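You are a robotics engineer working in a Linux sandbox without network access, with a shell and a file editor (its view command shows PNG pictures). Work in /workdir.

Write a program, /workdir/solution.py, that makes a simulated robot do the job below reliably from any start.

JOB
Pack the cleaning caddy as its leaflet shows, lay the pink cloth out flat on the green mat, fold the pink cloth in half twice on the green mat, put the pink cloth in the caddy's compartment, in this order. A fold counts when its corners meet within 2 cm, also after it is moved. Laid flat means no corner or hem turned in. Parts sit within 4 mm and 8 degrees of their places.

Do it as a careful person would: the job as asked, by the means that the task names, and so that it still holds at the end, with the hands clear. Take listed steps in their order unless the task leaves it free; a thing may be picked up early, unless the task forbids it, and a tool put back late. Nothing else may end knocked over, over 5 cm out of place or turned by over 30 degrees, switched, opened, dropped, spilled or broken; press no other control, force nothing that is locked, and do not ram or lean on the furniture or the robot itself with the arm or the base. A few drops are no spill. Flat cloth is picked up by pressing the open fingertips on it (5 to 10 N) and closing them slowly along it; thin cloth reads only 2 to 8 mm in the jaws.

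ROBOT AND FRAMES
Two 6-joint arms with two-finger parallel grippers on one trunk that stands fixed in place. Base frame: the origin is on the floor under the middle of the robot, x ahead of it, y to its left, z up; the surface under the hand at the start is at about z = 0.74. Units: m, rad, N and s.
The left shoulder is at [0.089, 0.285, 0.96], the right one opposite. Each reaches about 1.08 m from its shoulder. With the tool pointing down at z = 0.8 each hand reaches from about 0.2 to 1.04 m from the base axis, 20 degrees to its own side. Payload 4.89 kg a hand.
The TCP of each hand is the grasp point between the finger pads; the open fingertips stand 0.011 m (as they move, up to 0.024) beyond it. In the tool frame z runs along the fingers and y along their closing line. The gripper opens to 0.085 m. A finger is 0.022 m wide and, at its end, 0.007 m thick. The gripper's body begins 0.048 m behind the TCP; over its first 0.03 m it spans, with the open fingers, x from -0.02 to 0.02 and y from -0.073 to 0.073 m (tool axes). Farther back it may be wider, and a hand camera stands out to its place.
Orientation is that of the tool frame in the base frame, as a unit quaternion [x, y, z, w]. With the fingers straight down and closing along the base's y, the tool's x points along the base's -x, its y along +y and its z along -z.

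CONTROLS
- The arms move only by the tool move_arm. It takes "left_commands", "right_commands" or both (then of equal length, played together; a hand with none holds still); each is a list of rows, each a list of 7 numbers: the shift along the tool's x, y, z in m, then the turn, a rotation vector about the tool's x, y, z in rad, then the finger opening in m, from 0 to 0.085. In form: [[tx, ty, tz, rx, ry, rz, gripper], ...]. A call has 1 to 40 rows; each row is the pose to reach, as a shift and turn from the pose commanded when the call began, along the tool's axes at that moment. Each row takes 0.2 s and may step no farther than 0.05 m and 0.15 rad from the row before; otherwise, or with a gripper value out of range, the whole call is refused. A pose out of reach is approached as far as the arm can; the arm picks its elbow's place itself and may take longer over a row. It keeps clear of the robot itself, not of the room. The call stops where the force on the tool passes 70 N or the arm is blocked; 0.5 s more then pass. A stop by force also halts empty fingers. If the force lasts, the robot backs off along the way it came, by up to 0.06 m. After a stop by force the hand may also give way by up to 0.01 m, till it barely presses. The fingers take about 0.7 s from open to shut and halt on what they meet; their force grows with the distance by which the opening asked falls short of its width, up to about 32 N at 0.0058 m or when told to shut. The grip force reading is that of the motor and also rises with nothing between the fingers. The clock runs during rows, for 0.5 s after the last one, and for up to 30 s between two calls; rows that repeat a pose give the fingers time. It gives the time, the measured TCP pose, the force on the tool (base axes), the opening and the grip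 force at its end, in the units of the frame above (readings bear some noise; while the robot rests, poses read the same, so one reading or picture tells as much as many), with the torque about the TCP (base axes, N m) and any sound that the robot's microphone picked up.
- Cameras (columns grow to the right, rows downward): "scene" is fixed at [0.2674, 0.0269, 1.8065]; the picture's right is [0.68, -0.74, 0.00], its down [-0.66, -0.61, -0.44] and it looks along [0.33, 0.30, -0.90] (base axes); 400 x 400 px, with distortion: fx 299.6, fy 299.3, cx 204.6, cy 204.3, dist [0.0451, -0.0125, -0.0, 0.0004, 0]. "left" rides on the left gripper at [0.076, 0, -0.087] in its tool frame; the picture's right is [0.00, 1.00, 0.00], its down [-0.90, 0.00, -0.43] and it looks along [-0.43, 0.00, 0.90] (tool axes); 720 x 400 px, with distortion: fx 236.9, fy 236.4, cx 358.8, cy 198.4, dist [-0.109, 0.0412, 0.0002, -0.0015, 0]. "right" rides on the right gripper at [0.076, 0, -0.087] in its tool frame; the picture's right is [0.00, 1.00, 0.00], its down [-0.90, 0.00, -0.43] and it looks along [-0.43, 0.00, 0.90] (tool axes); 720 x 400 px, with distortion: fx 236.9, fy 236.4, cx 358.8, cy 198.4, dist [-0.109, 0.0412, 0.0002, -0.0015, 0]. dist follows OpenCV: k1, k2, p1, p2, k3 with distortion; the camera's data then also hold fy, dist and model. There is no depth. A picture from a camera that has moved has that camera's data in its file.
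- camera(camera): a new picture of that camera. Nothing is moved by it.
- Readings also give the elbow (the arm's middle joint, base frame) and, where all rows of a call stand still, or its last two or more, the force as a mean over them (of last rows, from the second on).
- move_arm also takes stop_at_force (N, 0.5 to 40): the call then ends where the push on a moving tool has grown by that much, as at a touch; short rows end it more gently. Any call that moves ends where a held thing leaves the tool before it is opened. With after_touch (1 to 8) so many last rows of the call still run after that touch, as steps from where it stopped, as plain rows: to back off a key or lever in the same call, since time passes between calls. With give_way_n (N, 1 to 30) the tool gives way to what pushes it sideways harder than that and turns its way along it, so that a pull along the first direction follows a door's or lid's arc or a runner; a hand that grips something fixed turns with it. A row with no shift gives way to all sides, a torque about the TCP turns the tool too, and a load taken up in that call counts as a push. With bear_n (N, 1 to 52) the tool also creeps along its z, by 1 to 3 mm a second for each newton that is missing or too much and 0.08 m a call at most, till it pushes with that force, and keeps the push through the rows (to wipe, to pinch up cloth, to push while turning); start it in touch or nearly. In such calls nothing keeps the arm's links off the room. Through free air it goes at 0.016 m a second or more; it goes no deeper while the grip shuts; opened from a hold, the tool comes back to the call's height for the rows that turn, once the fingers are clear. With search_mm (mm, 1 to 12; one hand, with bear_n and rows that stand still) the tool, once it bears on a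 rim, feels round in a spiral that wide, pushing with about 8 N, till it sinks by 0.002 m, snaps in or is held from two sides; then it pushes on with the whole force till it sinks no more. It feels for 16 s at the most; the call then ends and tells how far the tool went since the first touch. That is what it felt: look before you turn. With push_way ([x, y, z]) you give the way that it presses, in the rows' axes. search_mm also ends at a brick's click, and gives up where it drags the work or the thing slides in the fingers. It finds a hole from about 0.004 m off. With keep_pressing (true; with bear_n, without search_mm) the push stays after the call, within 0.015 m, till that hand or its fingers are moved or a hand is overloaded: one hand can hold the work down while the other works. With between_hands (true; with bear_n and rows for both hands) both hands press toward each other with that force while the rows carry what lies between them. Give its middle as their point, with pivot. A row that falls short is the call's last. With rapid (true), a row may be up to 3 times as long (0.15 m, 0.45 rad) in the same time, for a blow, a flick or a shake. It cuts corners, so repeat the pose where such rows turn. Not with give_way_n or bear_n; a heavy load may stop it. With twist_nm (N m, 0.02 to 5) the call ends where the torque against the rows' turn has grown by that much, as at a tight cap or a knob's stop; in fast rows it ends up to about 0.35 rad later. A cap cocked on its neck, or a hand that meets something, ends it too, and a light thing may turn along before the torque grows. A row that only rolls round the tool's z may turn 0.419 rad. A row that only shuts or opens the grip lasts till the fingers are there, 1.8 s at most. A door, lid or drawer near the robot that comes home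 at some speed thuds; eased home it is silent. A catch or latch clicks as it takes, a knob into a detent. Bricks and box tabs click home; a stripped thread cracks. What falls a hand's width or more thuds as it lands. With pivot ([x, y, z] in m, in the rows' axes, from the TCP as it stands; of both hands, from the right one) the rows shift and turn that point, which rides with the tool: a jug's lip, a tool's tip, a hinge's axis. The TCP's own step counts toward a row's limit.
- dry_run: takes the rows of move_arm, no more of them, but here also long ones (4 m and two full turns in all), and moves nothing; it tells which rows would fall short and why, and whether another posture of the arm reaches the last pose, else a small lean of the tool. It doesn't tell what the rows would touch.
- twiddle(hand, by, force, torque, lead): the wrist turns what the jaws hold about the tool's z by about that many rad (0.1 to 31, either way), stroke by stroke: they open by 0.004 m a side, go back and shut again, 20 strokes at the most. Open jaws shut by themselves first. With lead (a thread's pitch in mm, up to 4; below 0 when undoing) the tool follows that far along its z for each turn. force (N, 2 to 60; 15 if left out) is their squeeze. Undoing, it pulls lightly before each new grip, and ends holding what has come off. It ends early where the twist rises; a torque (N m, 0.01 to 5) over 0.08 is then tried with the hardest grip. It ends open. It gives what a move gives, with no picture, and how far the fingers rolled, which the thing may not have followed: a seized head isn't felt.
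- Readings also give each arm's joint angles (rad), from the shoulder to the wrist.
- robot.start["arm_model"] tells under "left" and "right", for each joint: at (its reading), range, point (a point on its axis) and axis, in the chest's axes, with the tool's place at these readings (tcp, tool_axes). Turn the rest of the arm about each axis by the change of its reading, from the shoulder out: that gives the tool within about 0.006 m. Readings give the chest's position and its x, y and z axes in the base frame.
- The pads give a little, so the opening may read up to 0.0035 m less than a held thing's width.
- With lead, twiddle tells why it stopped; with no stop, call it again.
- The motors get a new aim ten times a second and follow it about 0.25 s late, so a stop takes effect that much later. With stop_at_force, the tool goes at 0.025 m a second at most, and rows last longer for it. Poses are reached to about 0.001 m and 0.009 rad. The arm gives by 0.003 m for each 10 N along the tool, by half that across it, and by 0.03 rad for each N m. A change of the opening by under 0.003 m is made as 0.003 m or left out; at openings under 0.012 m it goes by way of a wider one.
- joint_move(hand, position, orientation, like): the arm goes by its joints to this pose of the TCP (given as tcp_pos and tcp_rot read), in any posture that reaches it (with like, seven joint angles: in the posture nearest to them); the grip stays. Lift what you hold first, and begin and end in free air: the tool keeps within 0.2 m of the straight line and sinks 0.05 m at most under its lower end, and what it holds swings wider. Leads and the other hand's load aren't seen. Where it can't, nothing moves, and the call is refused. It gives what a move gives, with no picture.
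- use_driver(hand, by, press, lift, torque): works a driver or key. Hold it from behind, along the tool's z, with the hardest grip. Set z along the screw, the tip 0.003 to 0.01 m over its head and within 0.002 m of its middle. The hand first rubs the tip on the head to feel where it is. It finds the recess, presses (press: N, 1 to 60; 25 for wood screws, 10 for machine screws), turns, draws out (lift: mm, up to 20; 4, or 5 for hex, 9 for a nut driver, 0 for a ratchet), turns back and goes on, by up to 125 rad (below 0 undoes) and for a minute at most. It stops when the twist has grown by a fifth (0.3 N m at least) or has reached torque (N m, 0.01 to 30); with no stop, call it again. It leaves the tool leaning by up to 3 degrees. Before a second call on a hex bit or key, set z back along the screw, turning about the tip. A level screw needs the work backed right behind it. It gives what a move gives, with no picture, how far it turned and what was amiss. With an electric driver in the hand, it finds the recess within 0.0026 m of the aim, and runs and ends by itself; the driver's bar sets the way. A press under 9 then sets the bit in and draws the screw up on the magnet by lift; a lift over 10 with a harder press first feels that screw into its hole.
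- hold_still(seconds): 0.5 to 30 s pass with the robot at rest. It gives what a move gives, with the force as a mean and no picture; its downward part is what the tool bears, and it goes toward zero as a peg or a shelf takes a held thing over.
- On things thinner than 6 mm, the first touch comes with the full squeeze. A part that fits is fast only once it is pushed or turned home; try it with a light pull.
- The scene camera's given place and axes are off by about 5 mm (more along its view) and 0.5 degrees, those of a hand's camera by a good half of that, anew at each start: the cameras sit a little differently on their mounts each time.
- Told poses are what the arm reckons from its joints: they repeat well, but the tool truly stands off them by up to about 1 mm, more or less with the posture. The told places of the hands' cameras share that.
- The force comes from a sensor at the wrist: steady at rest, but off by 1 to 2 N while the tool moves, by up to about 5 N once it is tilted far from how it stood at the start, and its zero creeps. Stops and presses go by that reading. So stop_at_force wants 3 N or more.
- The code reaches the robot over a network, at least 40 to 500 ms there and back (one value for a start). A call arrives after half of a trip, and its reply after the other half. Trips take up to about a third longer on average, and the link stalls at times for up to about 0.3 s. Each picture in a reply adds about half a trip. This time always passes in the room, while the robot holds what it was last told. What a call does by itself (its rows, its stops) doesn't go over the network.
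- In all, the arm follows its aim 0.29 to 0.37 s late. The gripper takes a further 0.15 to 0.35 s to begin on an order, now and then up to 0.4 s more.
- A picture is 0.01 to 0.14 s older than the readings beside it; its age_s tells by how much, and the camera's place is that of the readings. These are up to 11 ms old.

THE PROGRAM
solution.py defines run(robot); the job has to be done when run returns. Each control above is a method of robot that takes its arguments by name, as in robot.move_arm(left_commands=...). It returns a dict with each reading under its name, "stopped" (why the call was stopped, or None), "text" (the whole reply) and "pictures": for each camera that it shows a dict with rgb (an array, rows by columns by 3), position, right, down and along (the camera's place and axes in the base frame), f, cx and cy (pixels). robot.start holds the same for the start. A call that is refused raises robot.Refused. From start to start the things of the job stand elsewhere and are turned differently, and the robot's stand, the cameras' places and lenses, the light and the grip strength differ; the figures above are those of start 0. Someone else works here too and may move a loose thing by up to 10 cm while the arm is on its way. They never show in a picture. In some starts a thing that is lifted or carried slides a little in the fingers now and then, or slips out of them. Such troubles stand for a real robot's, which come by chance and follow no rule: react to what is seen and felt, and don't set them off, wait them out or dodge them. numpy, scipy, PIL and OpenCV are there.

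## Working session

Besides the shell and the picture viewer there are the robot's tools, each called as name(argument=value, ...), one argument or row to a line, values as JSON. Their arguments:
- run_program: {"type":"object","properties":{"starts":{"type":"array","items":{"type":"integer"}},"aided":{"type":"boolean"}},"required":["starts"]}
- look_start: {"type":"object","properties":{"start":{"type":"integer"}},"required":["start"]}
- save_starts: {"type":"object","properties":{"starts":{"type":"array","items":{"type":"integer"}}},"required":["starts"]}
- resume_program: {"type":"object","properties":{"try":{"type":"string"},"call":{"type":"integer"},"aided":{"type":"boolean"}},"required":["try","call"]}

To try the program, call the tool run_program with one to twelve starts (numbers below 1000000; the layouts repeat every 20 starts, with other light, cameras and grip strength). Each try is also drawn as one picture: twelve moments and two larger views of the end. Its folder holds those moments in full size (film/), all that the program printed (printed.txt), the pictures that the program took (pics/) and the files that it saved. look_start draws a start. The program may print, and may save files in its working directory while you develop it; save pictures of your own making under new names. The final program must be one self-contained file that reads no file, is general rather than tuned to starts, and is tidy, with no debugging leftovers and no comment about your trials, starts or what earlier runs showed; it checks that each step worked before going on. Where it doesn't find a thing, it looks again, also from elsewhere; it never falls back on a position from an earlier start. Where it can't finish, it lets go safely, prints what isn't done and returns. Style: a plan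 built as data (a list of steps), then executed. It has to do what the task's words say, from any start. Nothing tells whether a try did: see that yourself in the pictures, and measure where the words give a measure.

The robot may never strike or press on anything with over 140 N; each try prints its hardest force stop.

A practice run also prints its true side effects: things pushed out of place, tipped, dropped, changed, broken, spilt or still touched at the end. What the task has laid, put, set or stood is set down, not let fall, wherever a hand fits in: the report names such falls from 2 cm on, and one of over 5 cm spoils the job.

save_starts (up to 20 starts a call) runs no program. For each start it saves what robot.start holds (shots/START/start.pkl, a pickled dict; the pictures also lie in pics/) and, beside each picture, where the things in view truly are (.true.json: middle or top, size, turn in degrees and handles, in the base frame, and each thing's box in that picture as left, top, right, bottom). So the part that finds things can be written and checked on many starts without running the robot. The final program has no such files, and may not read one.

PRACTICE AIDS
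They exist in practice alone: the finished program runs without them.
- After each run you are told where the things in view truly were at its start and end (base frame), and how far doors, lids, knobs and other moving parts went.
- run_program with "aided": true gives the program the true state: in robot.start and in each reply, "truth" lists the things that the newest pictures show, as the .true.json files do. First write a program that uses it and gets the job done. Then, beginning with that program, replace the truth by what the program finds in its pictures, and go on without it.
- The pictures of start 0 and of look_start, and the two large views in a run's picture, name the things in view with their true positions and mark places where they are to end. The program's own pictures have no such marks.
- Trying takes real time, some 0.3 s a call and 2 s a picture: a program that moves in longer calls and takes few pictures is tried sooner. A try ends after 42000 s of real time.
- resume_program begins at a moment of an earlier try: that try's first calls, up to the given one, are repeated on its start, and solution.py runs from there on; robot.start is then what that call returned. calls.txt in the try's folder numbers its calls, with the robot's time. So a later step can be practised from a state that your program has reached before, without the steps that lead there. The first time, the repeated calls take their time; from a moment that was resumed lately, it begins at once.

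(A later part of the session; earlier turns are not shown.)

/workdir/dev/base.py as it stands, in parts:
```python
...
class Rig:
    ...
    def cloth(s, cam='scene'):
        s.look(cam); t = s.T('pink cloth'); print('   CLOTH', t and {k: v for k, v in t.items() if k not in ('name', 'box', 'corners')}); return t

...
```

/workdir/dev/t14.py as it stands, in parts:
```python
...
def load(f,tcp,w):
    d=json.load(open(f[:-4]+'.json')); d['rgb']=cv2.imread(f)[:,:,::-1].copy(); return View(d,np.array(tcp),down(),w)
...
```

View /workdir/my/a.png

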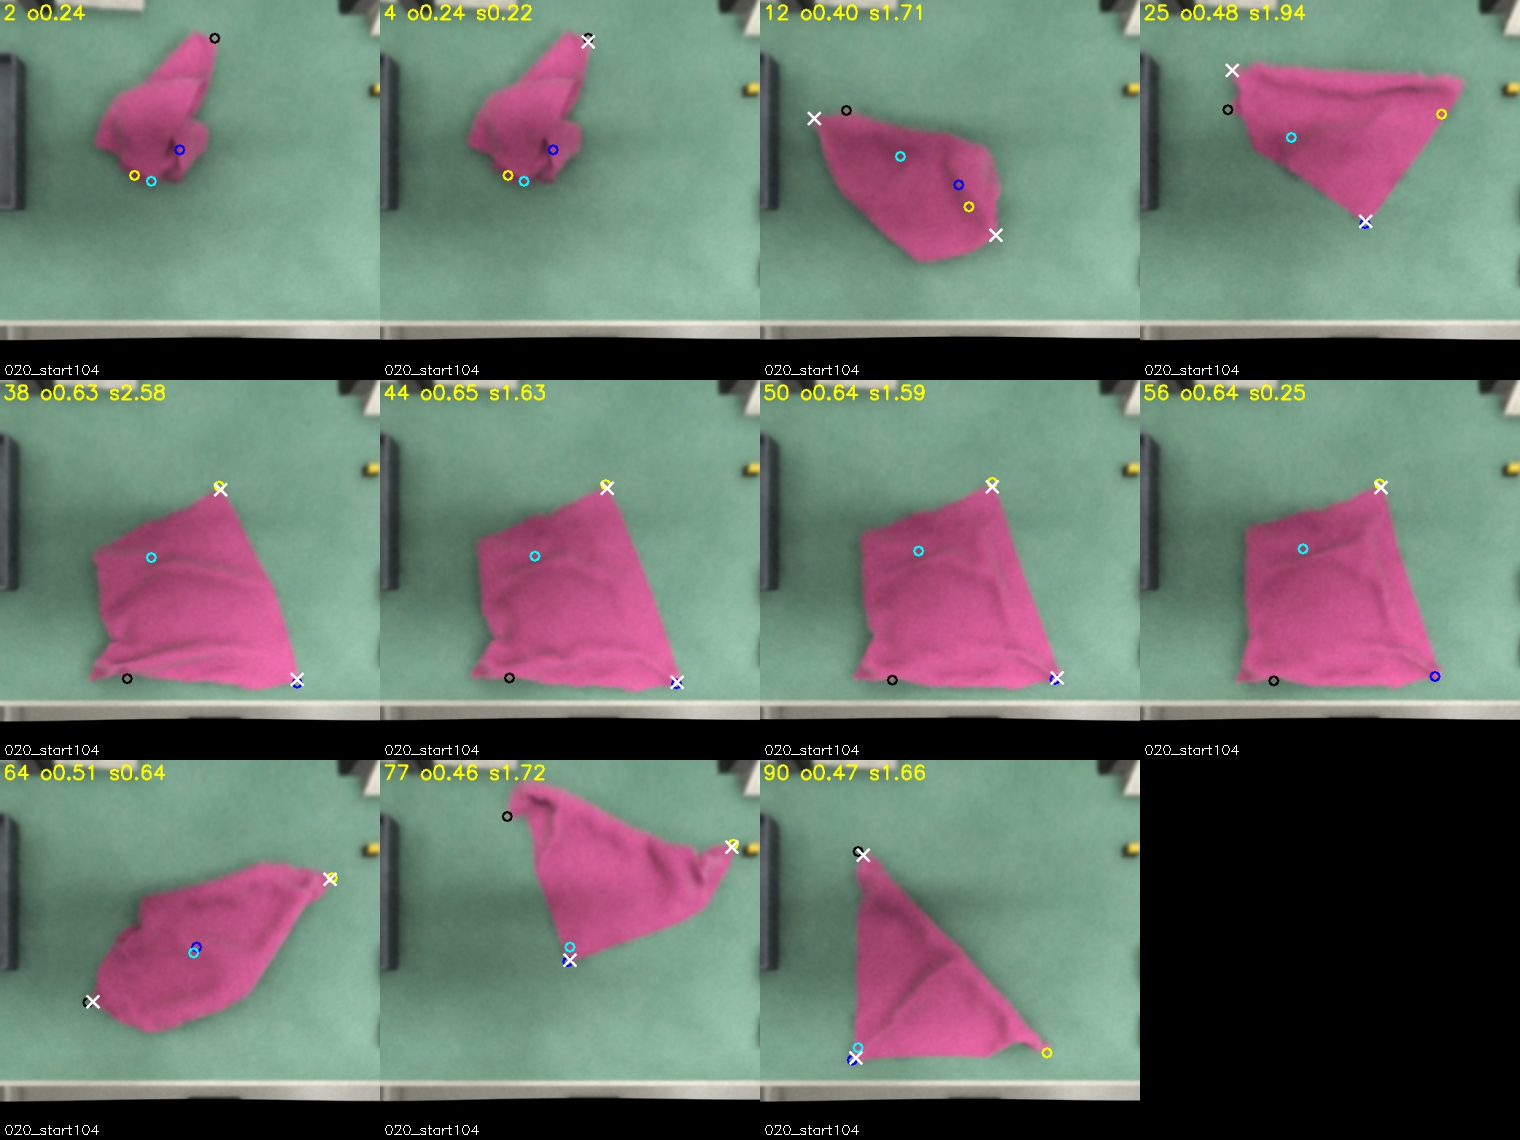

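```bash
cd /workdir; grep '^#' runs/020_start104/log.txt | cut -c1-250 | sed -n 1,66p
```

```text
#1 t=201.7 l[0.6429, 0.0897, 1.1127] F[-0.8, 0.1, 0.1] w0.0851 r[0.4371, -0.2198, 1.0601] F[0.0, -0.2, 0.6] w0.0851  (3s)
#2 pic left
#3 t=203.4 l[0.6434, 0.0815, 1.1126] F[-0.7, 0.8, 0.5] w0.0851 r[0.4369, -0.229, 1.0601] F[-0.1, -0.1, -0.4] w0.0851  (5s)
#4 pic left
#5 t=207.0 l[0.822, 0.0792, 0.7688] F[-0.8, -0.1, 0.8] w0.0401 r[0.4369, -0.2289, 1.0601] F[-0.1, -0.4, 0.0] w0.0851  (12s)
#6 t=215.0 l[0.8223, 0.0789, 0.7654] F[-1.9, 0.6, 7.4] w0.0029 bear_n=7  (99s)
#7 t=220.9 l[0.5475, -0.0826, 1.1556] F[-0.2, 0.3, 0.5] w0.0029  (71s)
#8 t=225.7 l[0.7256, 0.2607, 0.7715] F[0.2, -1.0, 0.7] w0.0029  (38s)
#9 t=227.2 l[0.7254, 0.2607, 0.7713] F[0.0, -1.0, 0.6] w0.0401  (10s)
#10 t=228.4 l[0.7248, 0.2617, 0.841] F[0.2, -0.1, 0.7] w0.0401  (3s)
#11 t=231.1 l[0.6436, 0.0797, 1.1131] F[0.0, 0.8, 0.0] w0.0851 r[0.4369, -0.229, 1.0601] F[-0.4, -0.4, 0.1] w0.0851  (5s)
#12 pic left
#13 t=236.3 l[0.7186, 0.2442, 0.7695] F[-1.1, -0.1, 1.1] w0.0405 r[0.5867, 0.0396, 0.7701] F[0.2, 0.1, 0.1] w0.0405  (12s)
#14 t=244.7 l[0.7193, 0.2446, 0.7703] F[0.7, -0.9, 7.2] w0.0025 r[0.5875, 0.0405, 0.7687] F[-0.1, 0.4, 6.4] w0.0021 bear_n=7  (99s)
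#15 t=248.1 l[0.5867, 0.1858, 1.0922] F[0.3, 0.5, 0.0] w0.0025 r[0.5886, -0.0261, 1.091] F[-0.4, -0.7, -0.1] w0.0021  (35s)
#16 t=251.5 l[0.5866, 0.2137, 1.092] F[0.2, -2.2, 0.2] w0.0025 r[0.5889, -0.0523, 1.0906] F[-0.5, 2.3, -0.4] w0.0021 stop_at_force=4 STOP stopped in row 14 (left hand): the force on the tool changed by as much as was asked; the commanded pose now lie
#17 t=254.1 l[0.5861, 0.2099, 1.0922] F[-0.5, -1.8, 1.2] w0.0025 r[0.5888, -0.0483, 1.0916] F[0.1, 1.3, -0.7] w0.0021 rapid=True  (41s)
#18 t=257.1 l[0.4525, 0.2106, 1.0638] F[0.1, -1.4, 0.0] w0.0025 r[0.4518, -0.0481, 1.0633] F[0.1, 0.8, 0.1] w0.0021  (49s)
#19 t=261.0 l[0.7667, 0.2086, 0.7723] F[-1.3, -1.4, 3.8] w0.0025 r[0.7668, -0.0477, 0.7713] F[-1.1, 1.3, 1.3] w0.0021  (51s)
#20 t=262.0 l[0.7674, 0.2087, 0.77] F[-0.9, -0.3, 8.2] w0.0025 r[0.7667, -0.0472, 0.7692] F[-1.8, -0.1, 7.4] w0.0021  (16s)
#21 t=264.6 l[0.7674, 0.2086, 0.7705] F[-0.5, 1.0, 1.5] w0.0300 r[0.7666, -0.0471, 0.7697] F[0.3, -0.4, 0.2] w0.0304  (43s)
#22 t=265.9 l[0.7674, 0.2086, 0.7705] F[-0.8, 1.1, 1.2] w0.0401 r[0.7668, -0.047, 0.7698] F[0.4, -0.3, 0.4] w0.0405  (18s)
#23 t=267.1 l[0.7666, 0.2091, 0.836] F[-0.3, -0.1, 0.6] w0.0401 r[0.7672, -0.0479, 0.8345] F[-0.1, -0.7, 0.5] w0.0405  (13s)
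#24 t=270.3 l[0.6423, 0.081, 1.1129] F[-0.3, 0.3, 0.0] w0.0851 r[0.4362, -0.2285, 1.0606] F[0.1, -0.6, -0.3] w0.0851  (8s)
#25 pic left
#26 t=275.6 l[0.7862, 0.193, 0.7697] F[-0.7, -0.1, 0.6] w0.0395 r[0.6215, 0.0356, 0.7696] F[-0.4, -0.1, -0.1] w0.0401  (19s)
#27 t=284.1 l[0.7864, 0.1929, 0.7663] F[-1.2, 0.0, 7.4] w0.0036 r[0.6224, 0.0356, 0.7657] F[1.0, 0.3, 6.1] w0.0032 bear_n=7  (146s)
#28 t=287.5 l[0.5864, 0.1796, 1.0909] F[0.1, 0.1, -0.2] w0.0036 r[0.5882, -0.0164, 1.0913] F[0.1, 0.3, -0.5] w0.0032  (61s)
#29 t=291.0 l[0.5858, 0.2081, 1.0914] F[-0.3, -2.2, 0.0] w0.0036 r[0.5892, -0.0452, 1.0913] F[-0.3, 2.6, 0.3] w0.0032 stop_at_force=4 STOP stopped in row 15 (left hand): the force on the tool changed by as much as was asked; the commanded pose now li
#30 t=293.6 l[0.5856, 0.2037, 1.0911] F[0.0, -1.3, -0.1] w0.0036 r[0.5885, -0.0423, 1.0918] F[0.4, 0.7, -0.6] w0.0032 rapid=True  (39s)
#31 t=297.2 l[0.8221, 0.2044, 1.0647] F[-0.4, -0.2, 0.2] w0.0036 r[0.8212, -0.0423, 1.0653] F[-0.4, 0.6, -0.7] w0.0032  (53s)
#32 t=301.1 l[0.5077, 0.2014, 0.7711] F[0.0, -0.8, 0.1] w0.0036 r[0.5072, -0.0422, 0.7706] F[0.1, 0.8, 1.1] w0.0032  (68s)
#33 t=302.1 l[0.5078, 0.2016, 0.7671] F[-0.8, 0.4, 6.4] w0.0036 r[0.5073, -0.042, 0.766] F[0.4, 0.3, 2.1] w0.0032  (16s)
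#34 t=304.5 l[0.5075, 0.2016, 0.7673] F[0.0, 0.2, 1.4] w0.0304 r[0.5075, -0.0421, 0.7652] F[-0.3, -0.2, 1.3] w0.0304  (34s)
#35 t=306.0 l[0.5076, 0.2016, 0.7674] F[0.1, 0.2, 1.3] w0.0405 r[0.5075, -0.0421, 0.7652] F[0.0, -0.3, -0.2] w0.0405  (14s)
#36 t=307.2 l[0.5072, 0.2015, 0.835] F[0.3, 0.6, -0.3] w0.0405 r[0.5069, -0.042, 0.8345] F[0.0, -0.5, -0.6] w0.0405  (9s)
#37 t=309.8 l[0.6434, 0.0804, 1.1132] F[0.0, 0.0, 0.2] w0.0851 r[0.4373, -0.2291, 1.0611] F[-0.3, -0.1, -0.9] w0.0847  (8s)
#38 pic left
#39 t=314.9 l[0.7211, 0.0471, 0.7692] F[-0.4, 0.5, 0.3] w0.0401 r[0.501, -0.0418, 0.7688] F[0.1, -0.6, -0.6] w0.0401  (17s)
#40 t=323.9 l[0.7209, 0.0465, 0.7649] F[-1.6, 0.8, 6.9] w0.0000 r[0.502, -0.041, 0.7655] F[0.7, 0.2, 6.4] w0.0032 bear_n=7  (113s)
#41 t=325.9 l[0.7208, 0.0464, 0.7646] F[-0.6, -0.1, 0.5] w0.0401 r[0.5021, -0.041, 0.7658] F[0.1, -0.5, 0.1] w0.0401  (24s)
#42 t=327.0 l[0.7207, 0.0467, 0.8314] F[-0.2, 0.0, -0.1] w0.0401 r[0.5007, -0.0423, 0.8317] F[-0.5, -0.2, -0.2] w0.0401  (7s)
#43 t=331.4 l[0.6429, 0.0811, 1.1129] F[-0.6, -0.4, -0.3] w0.0851 r[0.4373, -0.2286, 1.0608] F[-0.2, -1.0, 0.0] w0.0851  (10s)
#44 pic left
#45 t=336.9 l[0.7225, 0.039, 0.7694] F[-0.2, 0.6, 1.0] w0.0401 r[0.4993, -0.0444, 0.7684] F[0.8, -0.6, 0.6] w0.0405  (13s)
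#46 t=349.5 l[0.722, 0.0384, 0.7651] F[-1.9, 1.3, 6.7] w0.0004 r[0.5005, -0.0438, 0.7655] F[0.5, 1.5, 7.4] w0.0029 bear_n=7  (93s)
#47 t=351.4 l[0.7218, 0.0383, 0.7647] F[-0.4, 0.2, 0.6] w0.0401 r[0.5006, -0.0438, 0.7657] F[0.1, 0.3, 0.5] w0.0395  (18s)
#48 t=352.6 l[0.7223, 0.0391, 0.8317] F[0.2, 0.3, -0.9] w0.0401 r[0.499, -0.044, 0.8329] F[-1.0, -0.2, 0.0] w0.0395  (6s)
#49 t=356.9 l[0.6447, 0.0815, 1.1133] F[0.0, -0.3, 0.1] w0.0851 r[0.4384, -0.2279, 1.061] F[0.3, -0.2, -0.3] w0.0847  (7s)
#50 pic left
#51 t=362.4 l[0.7242, 0.0339, 0.7695] F[0.4, 0.5, 0.9] w0.0401 r[0.5031, -0.0423, 0.77] F[-0.3, -1.1, 0.2] w0.0395  (9s)
#52 t=370.6 l[0.7232, 0.0341, 0.7648] F[-0.7, 0.0, 7.7] w0.0004 r[0.5041, -0.0417, 0.7653] F[-0.2, 1.0, 6.7] w0.0029 bear_n=7  (65s)
#53 t=373.0 l[0.7227, 0.0342, 0.7652] F[-0.1, -0.7, 0.8] w0.0405 r[0.5043, -0.0416, 0.7658] F[-0.5, -0.4, 0.1] w0.0401  (18s)
#54 t=374.1 l[0.7242, 0.034, 0.8327] F[-0.3, 0.1, -0.6] w0.0405 r[0.5025, -0.0426, 0.8316] F[0.1, -0.7, -0.2] w0.0401  (5s)
#55 t=378.5 l[0.644, 0.0814, 1.1135] F[-0.4, 0.4, 0.1] w0.0851 r[0.4374, -0.2293, 1.06] F[-0.5, -0.6, -0.2] w0.0851  (8s)
#56 pic left
#57 t=382.7 l[0.437, 0.391, 1.06] F[-0.1, -0.2, 0.2] w0.0851 r[0.725, 0.0218, 0.7689] F[-0.4, -0.3, 0.2] w0.0405  (9s)
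#58 t=390.6 r[0.7253, 0.0221, 0.7654] F[0.4, 0.0, 6.9] w0.0025 bear_n=7  (75s)
#59 t=395.8 r[0.5461, 0.2496, 1.1553] F[0.3, -0.5, -0.5] w0.0021  (44s)
#60 t=400.5 r[0.7284, -0.088, 0.7726] F[-0.5, 0.1, -0.5] w0.0021  (33s)
#61 t=401.9 r[0.7284, -0.0881, 0.7725] F[-0.4, -0.3, -0.1] w0.0401  (7s)
#62 t=403.0 r[0.7282, -0.0888, 0.8423] F[0.3, -1.1, 0.1] w0.0405  (2s)
#63 t=406.0 l[0.6434, 0.0806, 1.1137] F[-0.2, 0.6, 0.6] w0.0851 r[0.4366, -0.2282, 1.0602] F[-0.4, -1.0, 0.1] w0.0851  (6s)
#64 pic left
#65 t=411.4 l[0.5775, 0.1895, 0.7686] F[-0.9, 1.0, 0.9] w0.0405 r[0.7272, -0.086, 0.7673] F[-0.5, -0.3, -0.2] w0.0405  (13s)
#66 t=423.9 l[0.5777, 0.189, 0.7652] F[-0.4, 0.6, 7.5] w0.0015 r[0.7273, -0.0858, 0.7653] F[0.0, 0.7, 7.2] w0.0025 bear_n=7  (108s)
```

```bash
cd /workdir; cat dev/e_common.py dev/e2.py | cut -c1-220; ls runs/020_start104 runs/020_start104/film | head -40
```

```text
def pinkness(rgb):
    r, g, b = np.moveaxis(cv2.GaussianBlur(rgb, (0, 0), 0.7).astype(np.float32), -1, 0)
    return np.minimum((r - g) / (r + g + b + 25), np.minimum(3 * (b - g) / (r + g + b + 25) + 0.03, (r - b) / (r + g + b + 25) + 0.06))

def see_cloth(rig, hand, middle):
    picture = rig.look(hand)
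    grid = Grid(middle, 0.35, 0.001)
    mask = picture.sample(pinkness(picture.rgb), grid.points(MAT_Z + 0.002)) > 0.06
    return picture, grid.outline(ndimage.binary_opening(mask, iterations=1))

def bend_at(line, index, span=0.035):
    d = np.linalg.norm(line - line[index], axis=1); n = len(line)
    order = (index + np.arange(n)) % n
    ahead = order[np.argmax(d[order] > span)]; behind = order[::-1][np.argmax(d[order[::-1]] > span)]
    a, b = unit(line[ahead] - line[index]), unit(line[behind] - line[index])
    return np.arccos(np.clip(a @ b, -1, 1)), -unit(a + b)

def leaned(rig, hand, position, turn):
    out = unit(at(position[:2] - rig.arms[hand].points[0, :2], 0))
    leans = Rot.from_rotvec(np.arange(0, 1.2, 0.08)[:, None] * np.cross(out, UP)) * turn
    ok = rig.arms[hand].solve(np.tile(position + 0.01 * out, (len(leans), 1)), leans)[1]
    if not ok.any(): raise Trouble('out of reach %s' % position)
    return leans[int(np.argmax(ok))]

def carry(rig, ways, **kw):
    stop = rig.follow({h: [(p, leaned(rig, h, p, down(yaw)), None) for p, yaw in w] for h, w in ways.items()}, **kw)
    if stop: raise Trouble(stop)

def pinch(rig, hand, xy, yaw, opening=0.036, force=7):
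    for pitch in np.arange(0, 0.6, 0.08):
        if rig.arms[hand].reaches(at(xy + 0.01 * unit(xy - rig.arms[hand].points[0, :2]), MAT_Z + 0.03), down(yaw, pitch)): break
    else: raise Trouble('pinch out of reach')
    R = down(yaw, pitch); z = R.apply(UP)
    low = at(xy, MAT_Z + 0.012 + 0.011 * np.sin(pitch)) - z * tip_reach(opening)
    rig.follow({hand: [(low - 0.09 * z, R, opening), (low - 0.02 * z, R, opening), (low, R, opening)]})
    rig.fingers([hand], [opening] * 5 + [0.028, 0.02, 0.012, 0, 0], bear_n=force, push_way=R.inv().apply(-UP).tolist())

def pinch2(rig, spots, opening=0.04, force=7, steps=(0.03, 0.02, 0.012, 0, 0), pitch=0.0):
    ways = {}
    for hand, (xy, yaw) in spots.items():
        R = down(yaw, pitch); z = R.apply(UP)
        low = at(xy, MAT_Z + 0.009 + 0.011 * abs(np.sin(pitch))) - z * tip_reach(opening)
        ways[hand] = [(low - 0.07 * z, R, opening), (low - 0.015 * z, R, opening), (low, R, opening)]
    rig.follow(ways)
    rig.fingers(list(spots), [opening] * 4 + list(steps), bear_n=force)

def corners(robot):
    return np.array(robot.truth['pink cloth']['own_corners'])
def sides(robot, text=''):
    c = corners(robot); log('   sides', text, np.linalg.norm(c - np.roll(c, -1, 0), axis=1).round(3))
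def tip_pose(tip, R, opening=0.0):
    return tip - R.apply(UP) * tip_reach(opening)
def show(robot, text):
    c = corners(robot); d = lambda i, j: round(float(np.linalg.norm(c[i] - c[j])), 3)
    log('   ', text, c.round(3).tolist(), '01', d(0, 1), '23', d(2, 3), '03', d(0, 3), '12', d(1, 2), '02', d(0, 2), '13', d(1, 3))
def drape(rig, ends, way, length, lean=0.5, lift=0.03):
    """ends: {hand: (xy, yaw)} final tip places; way: direction of travel."""
    axis = np.cross(at(way, 0), UP)
    ways = {}
    for h, (xy, yaw) in ends.items():
        R = down(yaw); w = [(tip_pose(at(rig.position(h)[:2], MAT_Z + length + lift), rig.turn(h)), None, None)]
        w.append((tip_pose(at(xy - way * (length + 0.04), MAT_Z + length + lift), R), R, None))
        w.append((tip_pose(at(xy - way * (length + 0.04), MAT_Z + length + lift), R), R, None))
        w.append((tip_pose(at(xy - way * (length + 0.02), MAT_Z + length), R), R, None))
        w.append((tip_pose(at(xy - way * (length - 0.04), MAT_Z + length - 0.035), R), R, None))
        R2 = Rot.from_rotvec(-lean * axis) * R
        w.append((tip_pose(at(xy, MAT_Z + 0.014), R2), R2, None))
        ways[h] = w
    rig.follow({h: w[:3] for h, w in ways.items()}, step=0.03, rest=2); show(rig.robot, 'hang'); rig.look('scene')
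    rig.follow({h: w[3:] for h, w in ways.items()}, step=0.025, rest=1); show(rig.robot, 'laid'); rig.look(list(ends)[0])
    rig.fingers(list(ends), [0.03]); show(rig.robot, 'opened')
    rig.follow({h: [(rig.position(h) - 0.08 * rig.turn(h).apply(UP), None, None)] for h in ends}); show(rig.robot, 'left')
def pinkness(rgb):
    r, g, b = np.moveaxis(cv2.GaussianBlur(rgb, (0, 0), 0.7).astype(np.float32), -1, 0)
    return np.minimum((r - g) / (r + g + b + 25), np.minimum(3 * (b - g) / (r + g + b + 25) + 0.03, (r - b) / (r + g + b + 25) + 0.06))

def see_cloth(rig, hand, middle):
    picture = rig.look(hand)
    grid = Grid(middle, 0.35, 0.001)
    mask = picture.sample(pinkness(picture.rgb), grid.points(MAT_Z + 0.002)) > 0.06
    return picture, grid.outline(ndimage.binary_opening(mask, iterations=1))

def bend_at(line, index, span=0.035):
    d = np.linalg.norm(line - line[index], axis=1); n = len(line)
    order = (index + np.arange(n)) % n
    ahead = order[np.argmax(d[order] > span)]; behind = order[::-1][np.argmax(d[order[::-1]] > span)]
    a, b = unit(line[ahead] - line[index]), unit(line[behind] - line[index])
    return np.arccos(np.clip(a @ b, -1, 1)), -unit(a + b)

def leaned(rig, hand, position, turn):
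    out = unit(at(position[:2] - rig.arms[hand].points[0, :2], 0))
    leans = Rot.from_rotvec(np.arange(0, 1.2, 0.08)[:, None] * np.cross(out, UP)) * turn
    ok = rig.arms[hand].solve(np.tile(position + 0.01 * out, (len(leans), 1)), leans)[1]
    if not ok.any(): raise Trouble('out of reach %s' % position)
    return leans[int(np.argmax(ok))]

def carry(rig, ways, **kw):
    stop = rig.follow({h: [(p, leaned(rig, h, p, down(yaw)), None) for p, yaw in w] for h, w in ways.items()}, **kw)
    if stop: raise Trouble(stop)

def pinch(rig, hand, xy, yaw, opening=0.036, force=7):
    for pitch in np.arange(0, 0.6, 0.08):
        if rig.arms[hand].reaches(at(xy + 0.01 * unit(xy - rig.arms[hand].points[0, :2]), MAT_Z + 0.03), down(yaw, pitch)): break
    else: raise Trouble('pinch out of reach')
    R = down(yaw, pitch); z = R.apply(UP)
    low = at(xy, MAT_Z + 0.012 + 0.011 * np.sin(pitch)) - z * tip_reach(opening)
    rig.follow({hand: [(low - 0.09 * z, R, opening), (low - 0.02 * z, R, opening), (low, R, opening)]})
    rig.fingers([hand], [opening] * 5 + [0.028, 0.02, 0.012, 0, 0], bear_n=force, push_way=R.inv().apply(-UP).tolist())

def run(robot):
    robot = Spy(robot); rig = Rig(robot)
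    o = np.array(robot.truth["caddy's compartment"]['top'][:2]) - [0.71, 0.373]
    mid = o + [0.64, 0.03]
    carry(rig, {'right': [(at(o + [0.5, -0.25], 1.05), 0)]})
    carry(rig, {'left': [(at(o + [0.73, 0.08], 1.06), 0)]})
    pic, line = see_cloth(rig, 'left', mid + [0.1, 0])
    centre = line.mean(0); i = int(np.argmax(np.linalg.norm(line - centre, axis=1)))
    ang, out = bend_at(line, i); p = line[i] - 0.02 * out
    snap(rig, pic, mid + [0.1, 0], [line[i], p], 'pile %.0f' % np.degrees(ang))
    h = min(HANDS, key=lambda k: np.linalg.norm(p - rig.arms[k].points[0, :2])); f = OTHER[h]; s = SIDE[h]
    rest = lambda k: at(o + [0.5, 0.03 + SIDE[k] * 0.27], 1.03)
    if h == 'right': carry(rig, {'left': [(rest('left'), 0)]})
    pinch(rig, h, p, angle_of(out))
    x = o[0] + 0.60; y0 = mid[1] - s * 0.17
    if h == 'left': carry(rig, {'right': [(at(o + [0.45, -0.42], 1.1), 0)]})
    else: carry(rig, {'left': [(at(o + [0.36, 0.42], 1.15), 0)]})
    carry(rig, {h: [(at(p, 0.86), angle_of(out)), (at(o + [0.72, 0.0], 1.12), s * 0.6), (at([x, y0], 1.15), s * 1.5), (at([x, y0], 1.15), s * 1.5), (at([x, y0 + s * 0.04], 1.10), s * 1.5), (at([x, y0 + s * 0.13], 1.06), 
    carry(rig, {f: [(at([x - 0.03, mid[1] - s * 0.06], 1.05), 0)]})
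    pic, line = see_cloth(rig, f, mid)
    A = rig.position(h)[:2]
    d = np.linalg.norm(line - A, axis=1); C = line[np.argmax(d)]
    side = np.abs(cross2(unit(C - A), line - A)) * (d > 0.23)
    i = int(np.argmax(side + 0.15 * d)); Q = line[i]; out = unit(Q - A); q = Q - 0.015 * out - 0.008 * np.sign(cross2(C - A, Q - A)) * np.array([-out[1], out[0]])
    snap(rig, pic, mid, [C, Q, q], 'kite %.3f' % d.max())
    pinch(rig, f, q, angle_of(out))
    span = np.linalg.norm(rig.position(h) - rig.position(f)) - 0.005
    both = lambda x, z, yaw, span=span, y=mid[1]: {k: [(at([x, y + SIDE[k] * span / 2], z), SIDE[k] * yaw)] for k in HANDS}
    def seq(*ws): return {k: sum((w[k] for w in ws), []) for k in HANDS}
    first = {k: [(rig.position(k) + [0, 0, 0.1], angle_of(out) if k == f else s * 1.5)] for k in HANDS}
    carry(rig, seq(first, both(o[0] + 0.68, 1.03, 1.4), both(o[0] + 0.80, 1.04, 1.4)), step=0.035, rest=2)
    rig.look('scene')
    carry(rig, seq(both(o[0] + 0.77, 1.0, 1.4), both(o[0] + 0.69, 0.96, 1.4), both(o[0] + 0.49, 0.785, 1.4)), step=0.035)
    Q = rig.position(f)[:2]; A = rig.position(h)[:2]
    rig.fingers([f], [0.04])
    rig.follow({f: [(rig.position(f) + [0, 0, 0.08], None, OPEN)]})
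    carry(rig, {f: [(at([o[0] + 0.64, mid[1] - s * 0.08], 1.05), 0)]})
    pic, line = see_cloth(rig, f, mid)
    d = np.linalg.norm(line - A, axis=1)
    i = int(np.argmax(np.abs(cross2(unit(Q - A), line - A)) - 0.3 * np.maximum(d - 0.27, 0)))
    ang, out = bend_at(line, i); p = line[i] - 0.02 * out
    snap(rig, pic, mid, [line[i], p], 'chord %.3f %.0f' % (d[i], np.degrees(ang)))
    pinch(rig, f, p, angle_of(out))
    first = {k: [(rig.position(k) + [0, 0, 0.08], angle_of(out) if k == f else s * 1.4)] for k in HANDS}
    span = 0.24
    carry(rig, seq(first, both(o[0] + 0.56, 1.0, 0.9, 0.22), both(o[0] + 0.46, 1.05, 0.8, span)), step=0.035, rest=2)
    rig.look('scene')
    carry(rig, seq(both(o[0] + 0.46, 1.02, 0.8, span), both(o[0] + 0.53, 0.98, 0.8, span), both(o[0] + 0.76, 0.772, 0.8, span)), step=0.03)
    rig.fingers(HANDS, [0.04])
    rig.follow({k: [(rig.position(k) + [0, 0, 0.08], None, OPEN)] for k in HANDS})
    carry(rig, {'right': [(rest('right'), 0)], 'left': [(at(mid + [-0.02, 0.02], 1.08), 0)]})
    pic, line = see_cloth(rig, 'left', mid)
    snap(rig, pic, mid, [], 'flat')
runs/020_start104:
calls.txt
cloth.pkl
film
film.png
log.txt
pics
printed.txt
snap_01.jpg
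snap_02.jpg
snap_03.jpg
snap_04.jpg
snap_05.jpg
snap_06.jpg
snap_07.jpg
snap_08.jpg
snap_09.jpg
snap_10.jpg
snap_11.jpg
solution.py

runs/020_start104/film:
00_0s.png
01_25s.png
02_49s.png
03_72s.png
04_97s.png
05_128s.png
06_167s.png
07_215s.png
08_276s.png
09_349s.png
10_435s.png
11_532s.png
```

```bash
cd /workdir; which gcc cc g++ clang tcc as ld rustc go; python3 -c "import numba" ; python3 -c "import mujoco"; python3 -V; python3 - <<'E'
import pickle,numpy as np,cv2
R=pickle.load(open('runs/020_start104/cloth.pkl','rb'))
print(R[4]['truth'])
ims=[]
for k in (1,2,4,8):
    im=cv2.rotate(np.asarray(R[k]['pic']['rgb'])[:,:,::-1],cv2.ROTATE_180)[150:400,230:500]
    ims.append(cv2.resize(im,None,fx=2.8,fy=2.8,interpolation=cv2.INTER_CUBIC))
cv2.imwrite('my/a.png',np.vstack([np.hstack(ims[:2]),np.hstack(ims[2:])]))
E
```

```text
Python 3.13.15
{'name': 'pink cloth', 'centre': [0.579, 0.104, 0.748], 'corners': [[0.488, 0.219, 0.756], [0.482, -0.066, 0.741], [0.747, 0.042, 0.753], [0.666, 0.21, 0.746]], 'top_z': 0.777, 'own_corners': [[0.482, -0.066, 0.741], [0.747, 0.042, 0.753], [0.654, 0.134, 0.741], [0.488, 0.167, 0.741]], 'lies_open': 0.63}which: no gcc in (/usr/local/sbin:/usr/local/bin:/usr/sbin:/usr/bin:/sbin:/bin)
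which: no cc in (/usr/local/sbin:/usr/local/bin:/usr/sbin:/usr/bin:/sbin:/bin)
which: no g++ in (/usr/local/sbin:/usr/local/bin:/usr/sbin:/usr/bin:/sbin:/bin)
which: no clang in (/usr/local/sbin:/usr/local/bin:/usr/sbin:/usr/bin:/sbin:/bin)
which: no tcc in (/usr/local/sbin:/usr/local/bin:/usr/sbin:/usr/bin:/sbin:/bin)
which: no as in (/usr/local/sbin:/usr/local/bin:/usr/sbin:/usr/bin:/sbin:/bin)
which: no ld in (/usr/local/sbin:/usr/local/bin:/usr/sbin:/usr/bin:/sbin:/bin)
which: no rustc in (/usr/local/sbin:/usr/local/bin:/usr/sbin:/usr/bin:/sbin:/bin)
which: no go in (/usr/local/sbin:/usr/local/bin:/usr/sbin:/usr/bin:/sbin:/bin)
Traceback (most recent call last):
  File "<string>", line 1, in <module>
    import numba
ModuleNotFoundError: No module named 'numba'
```

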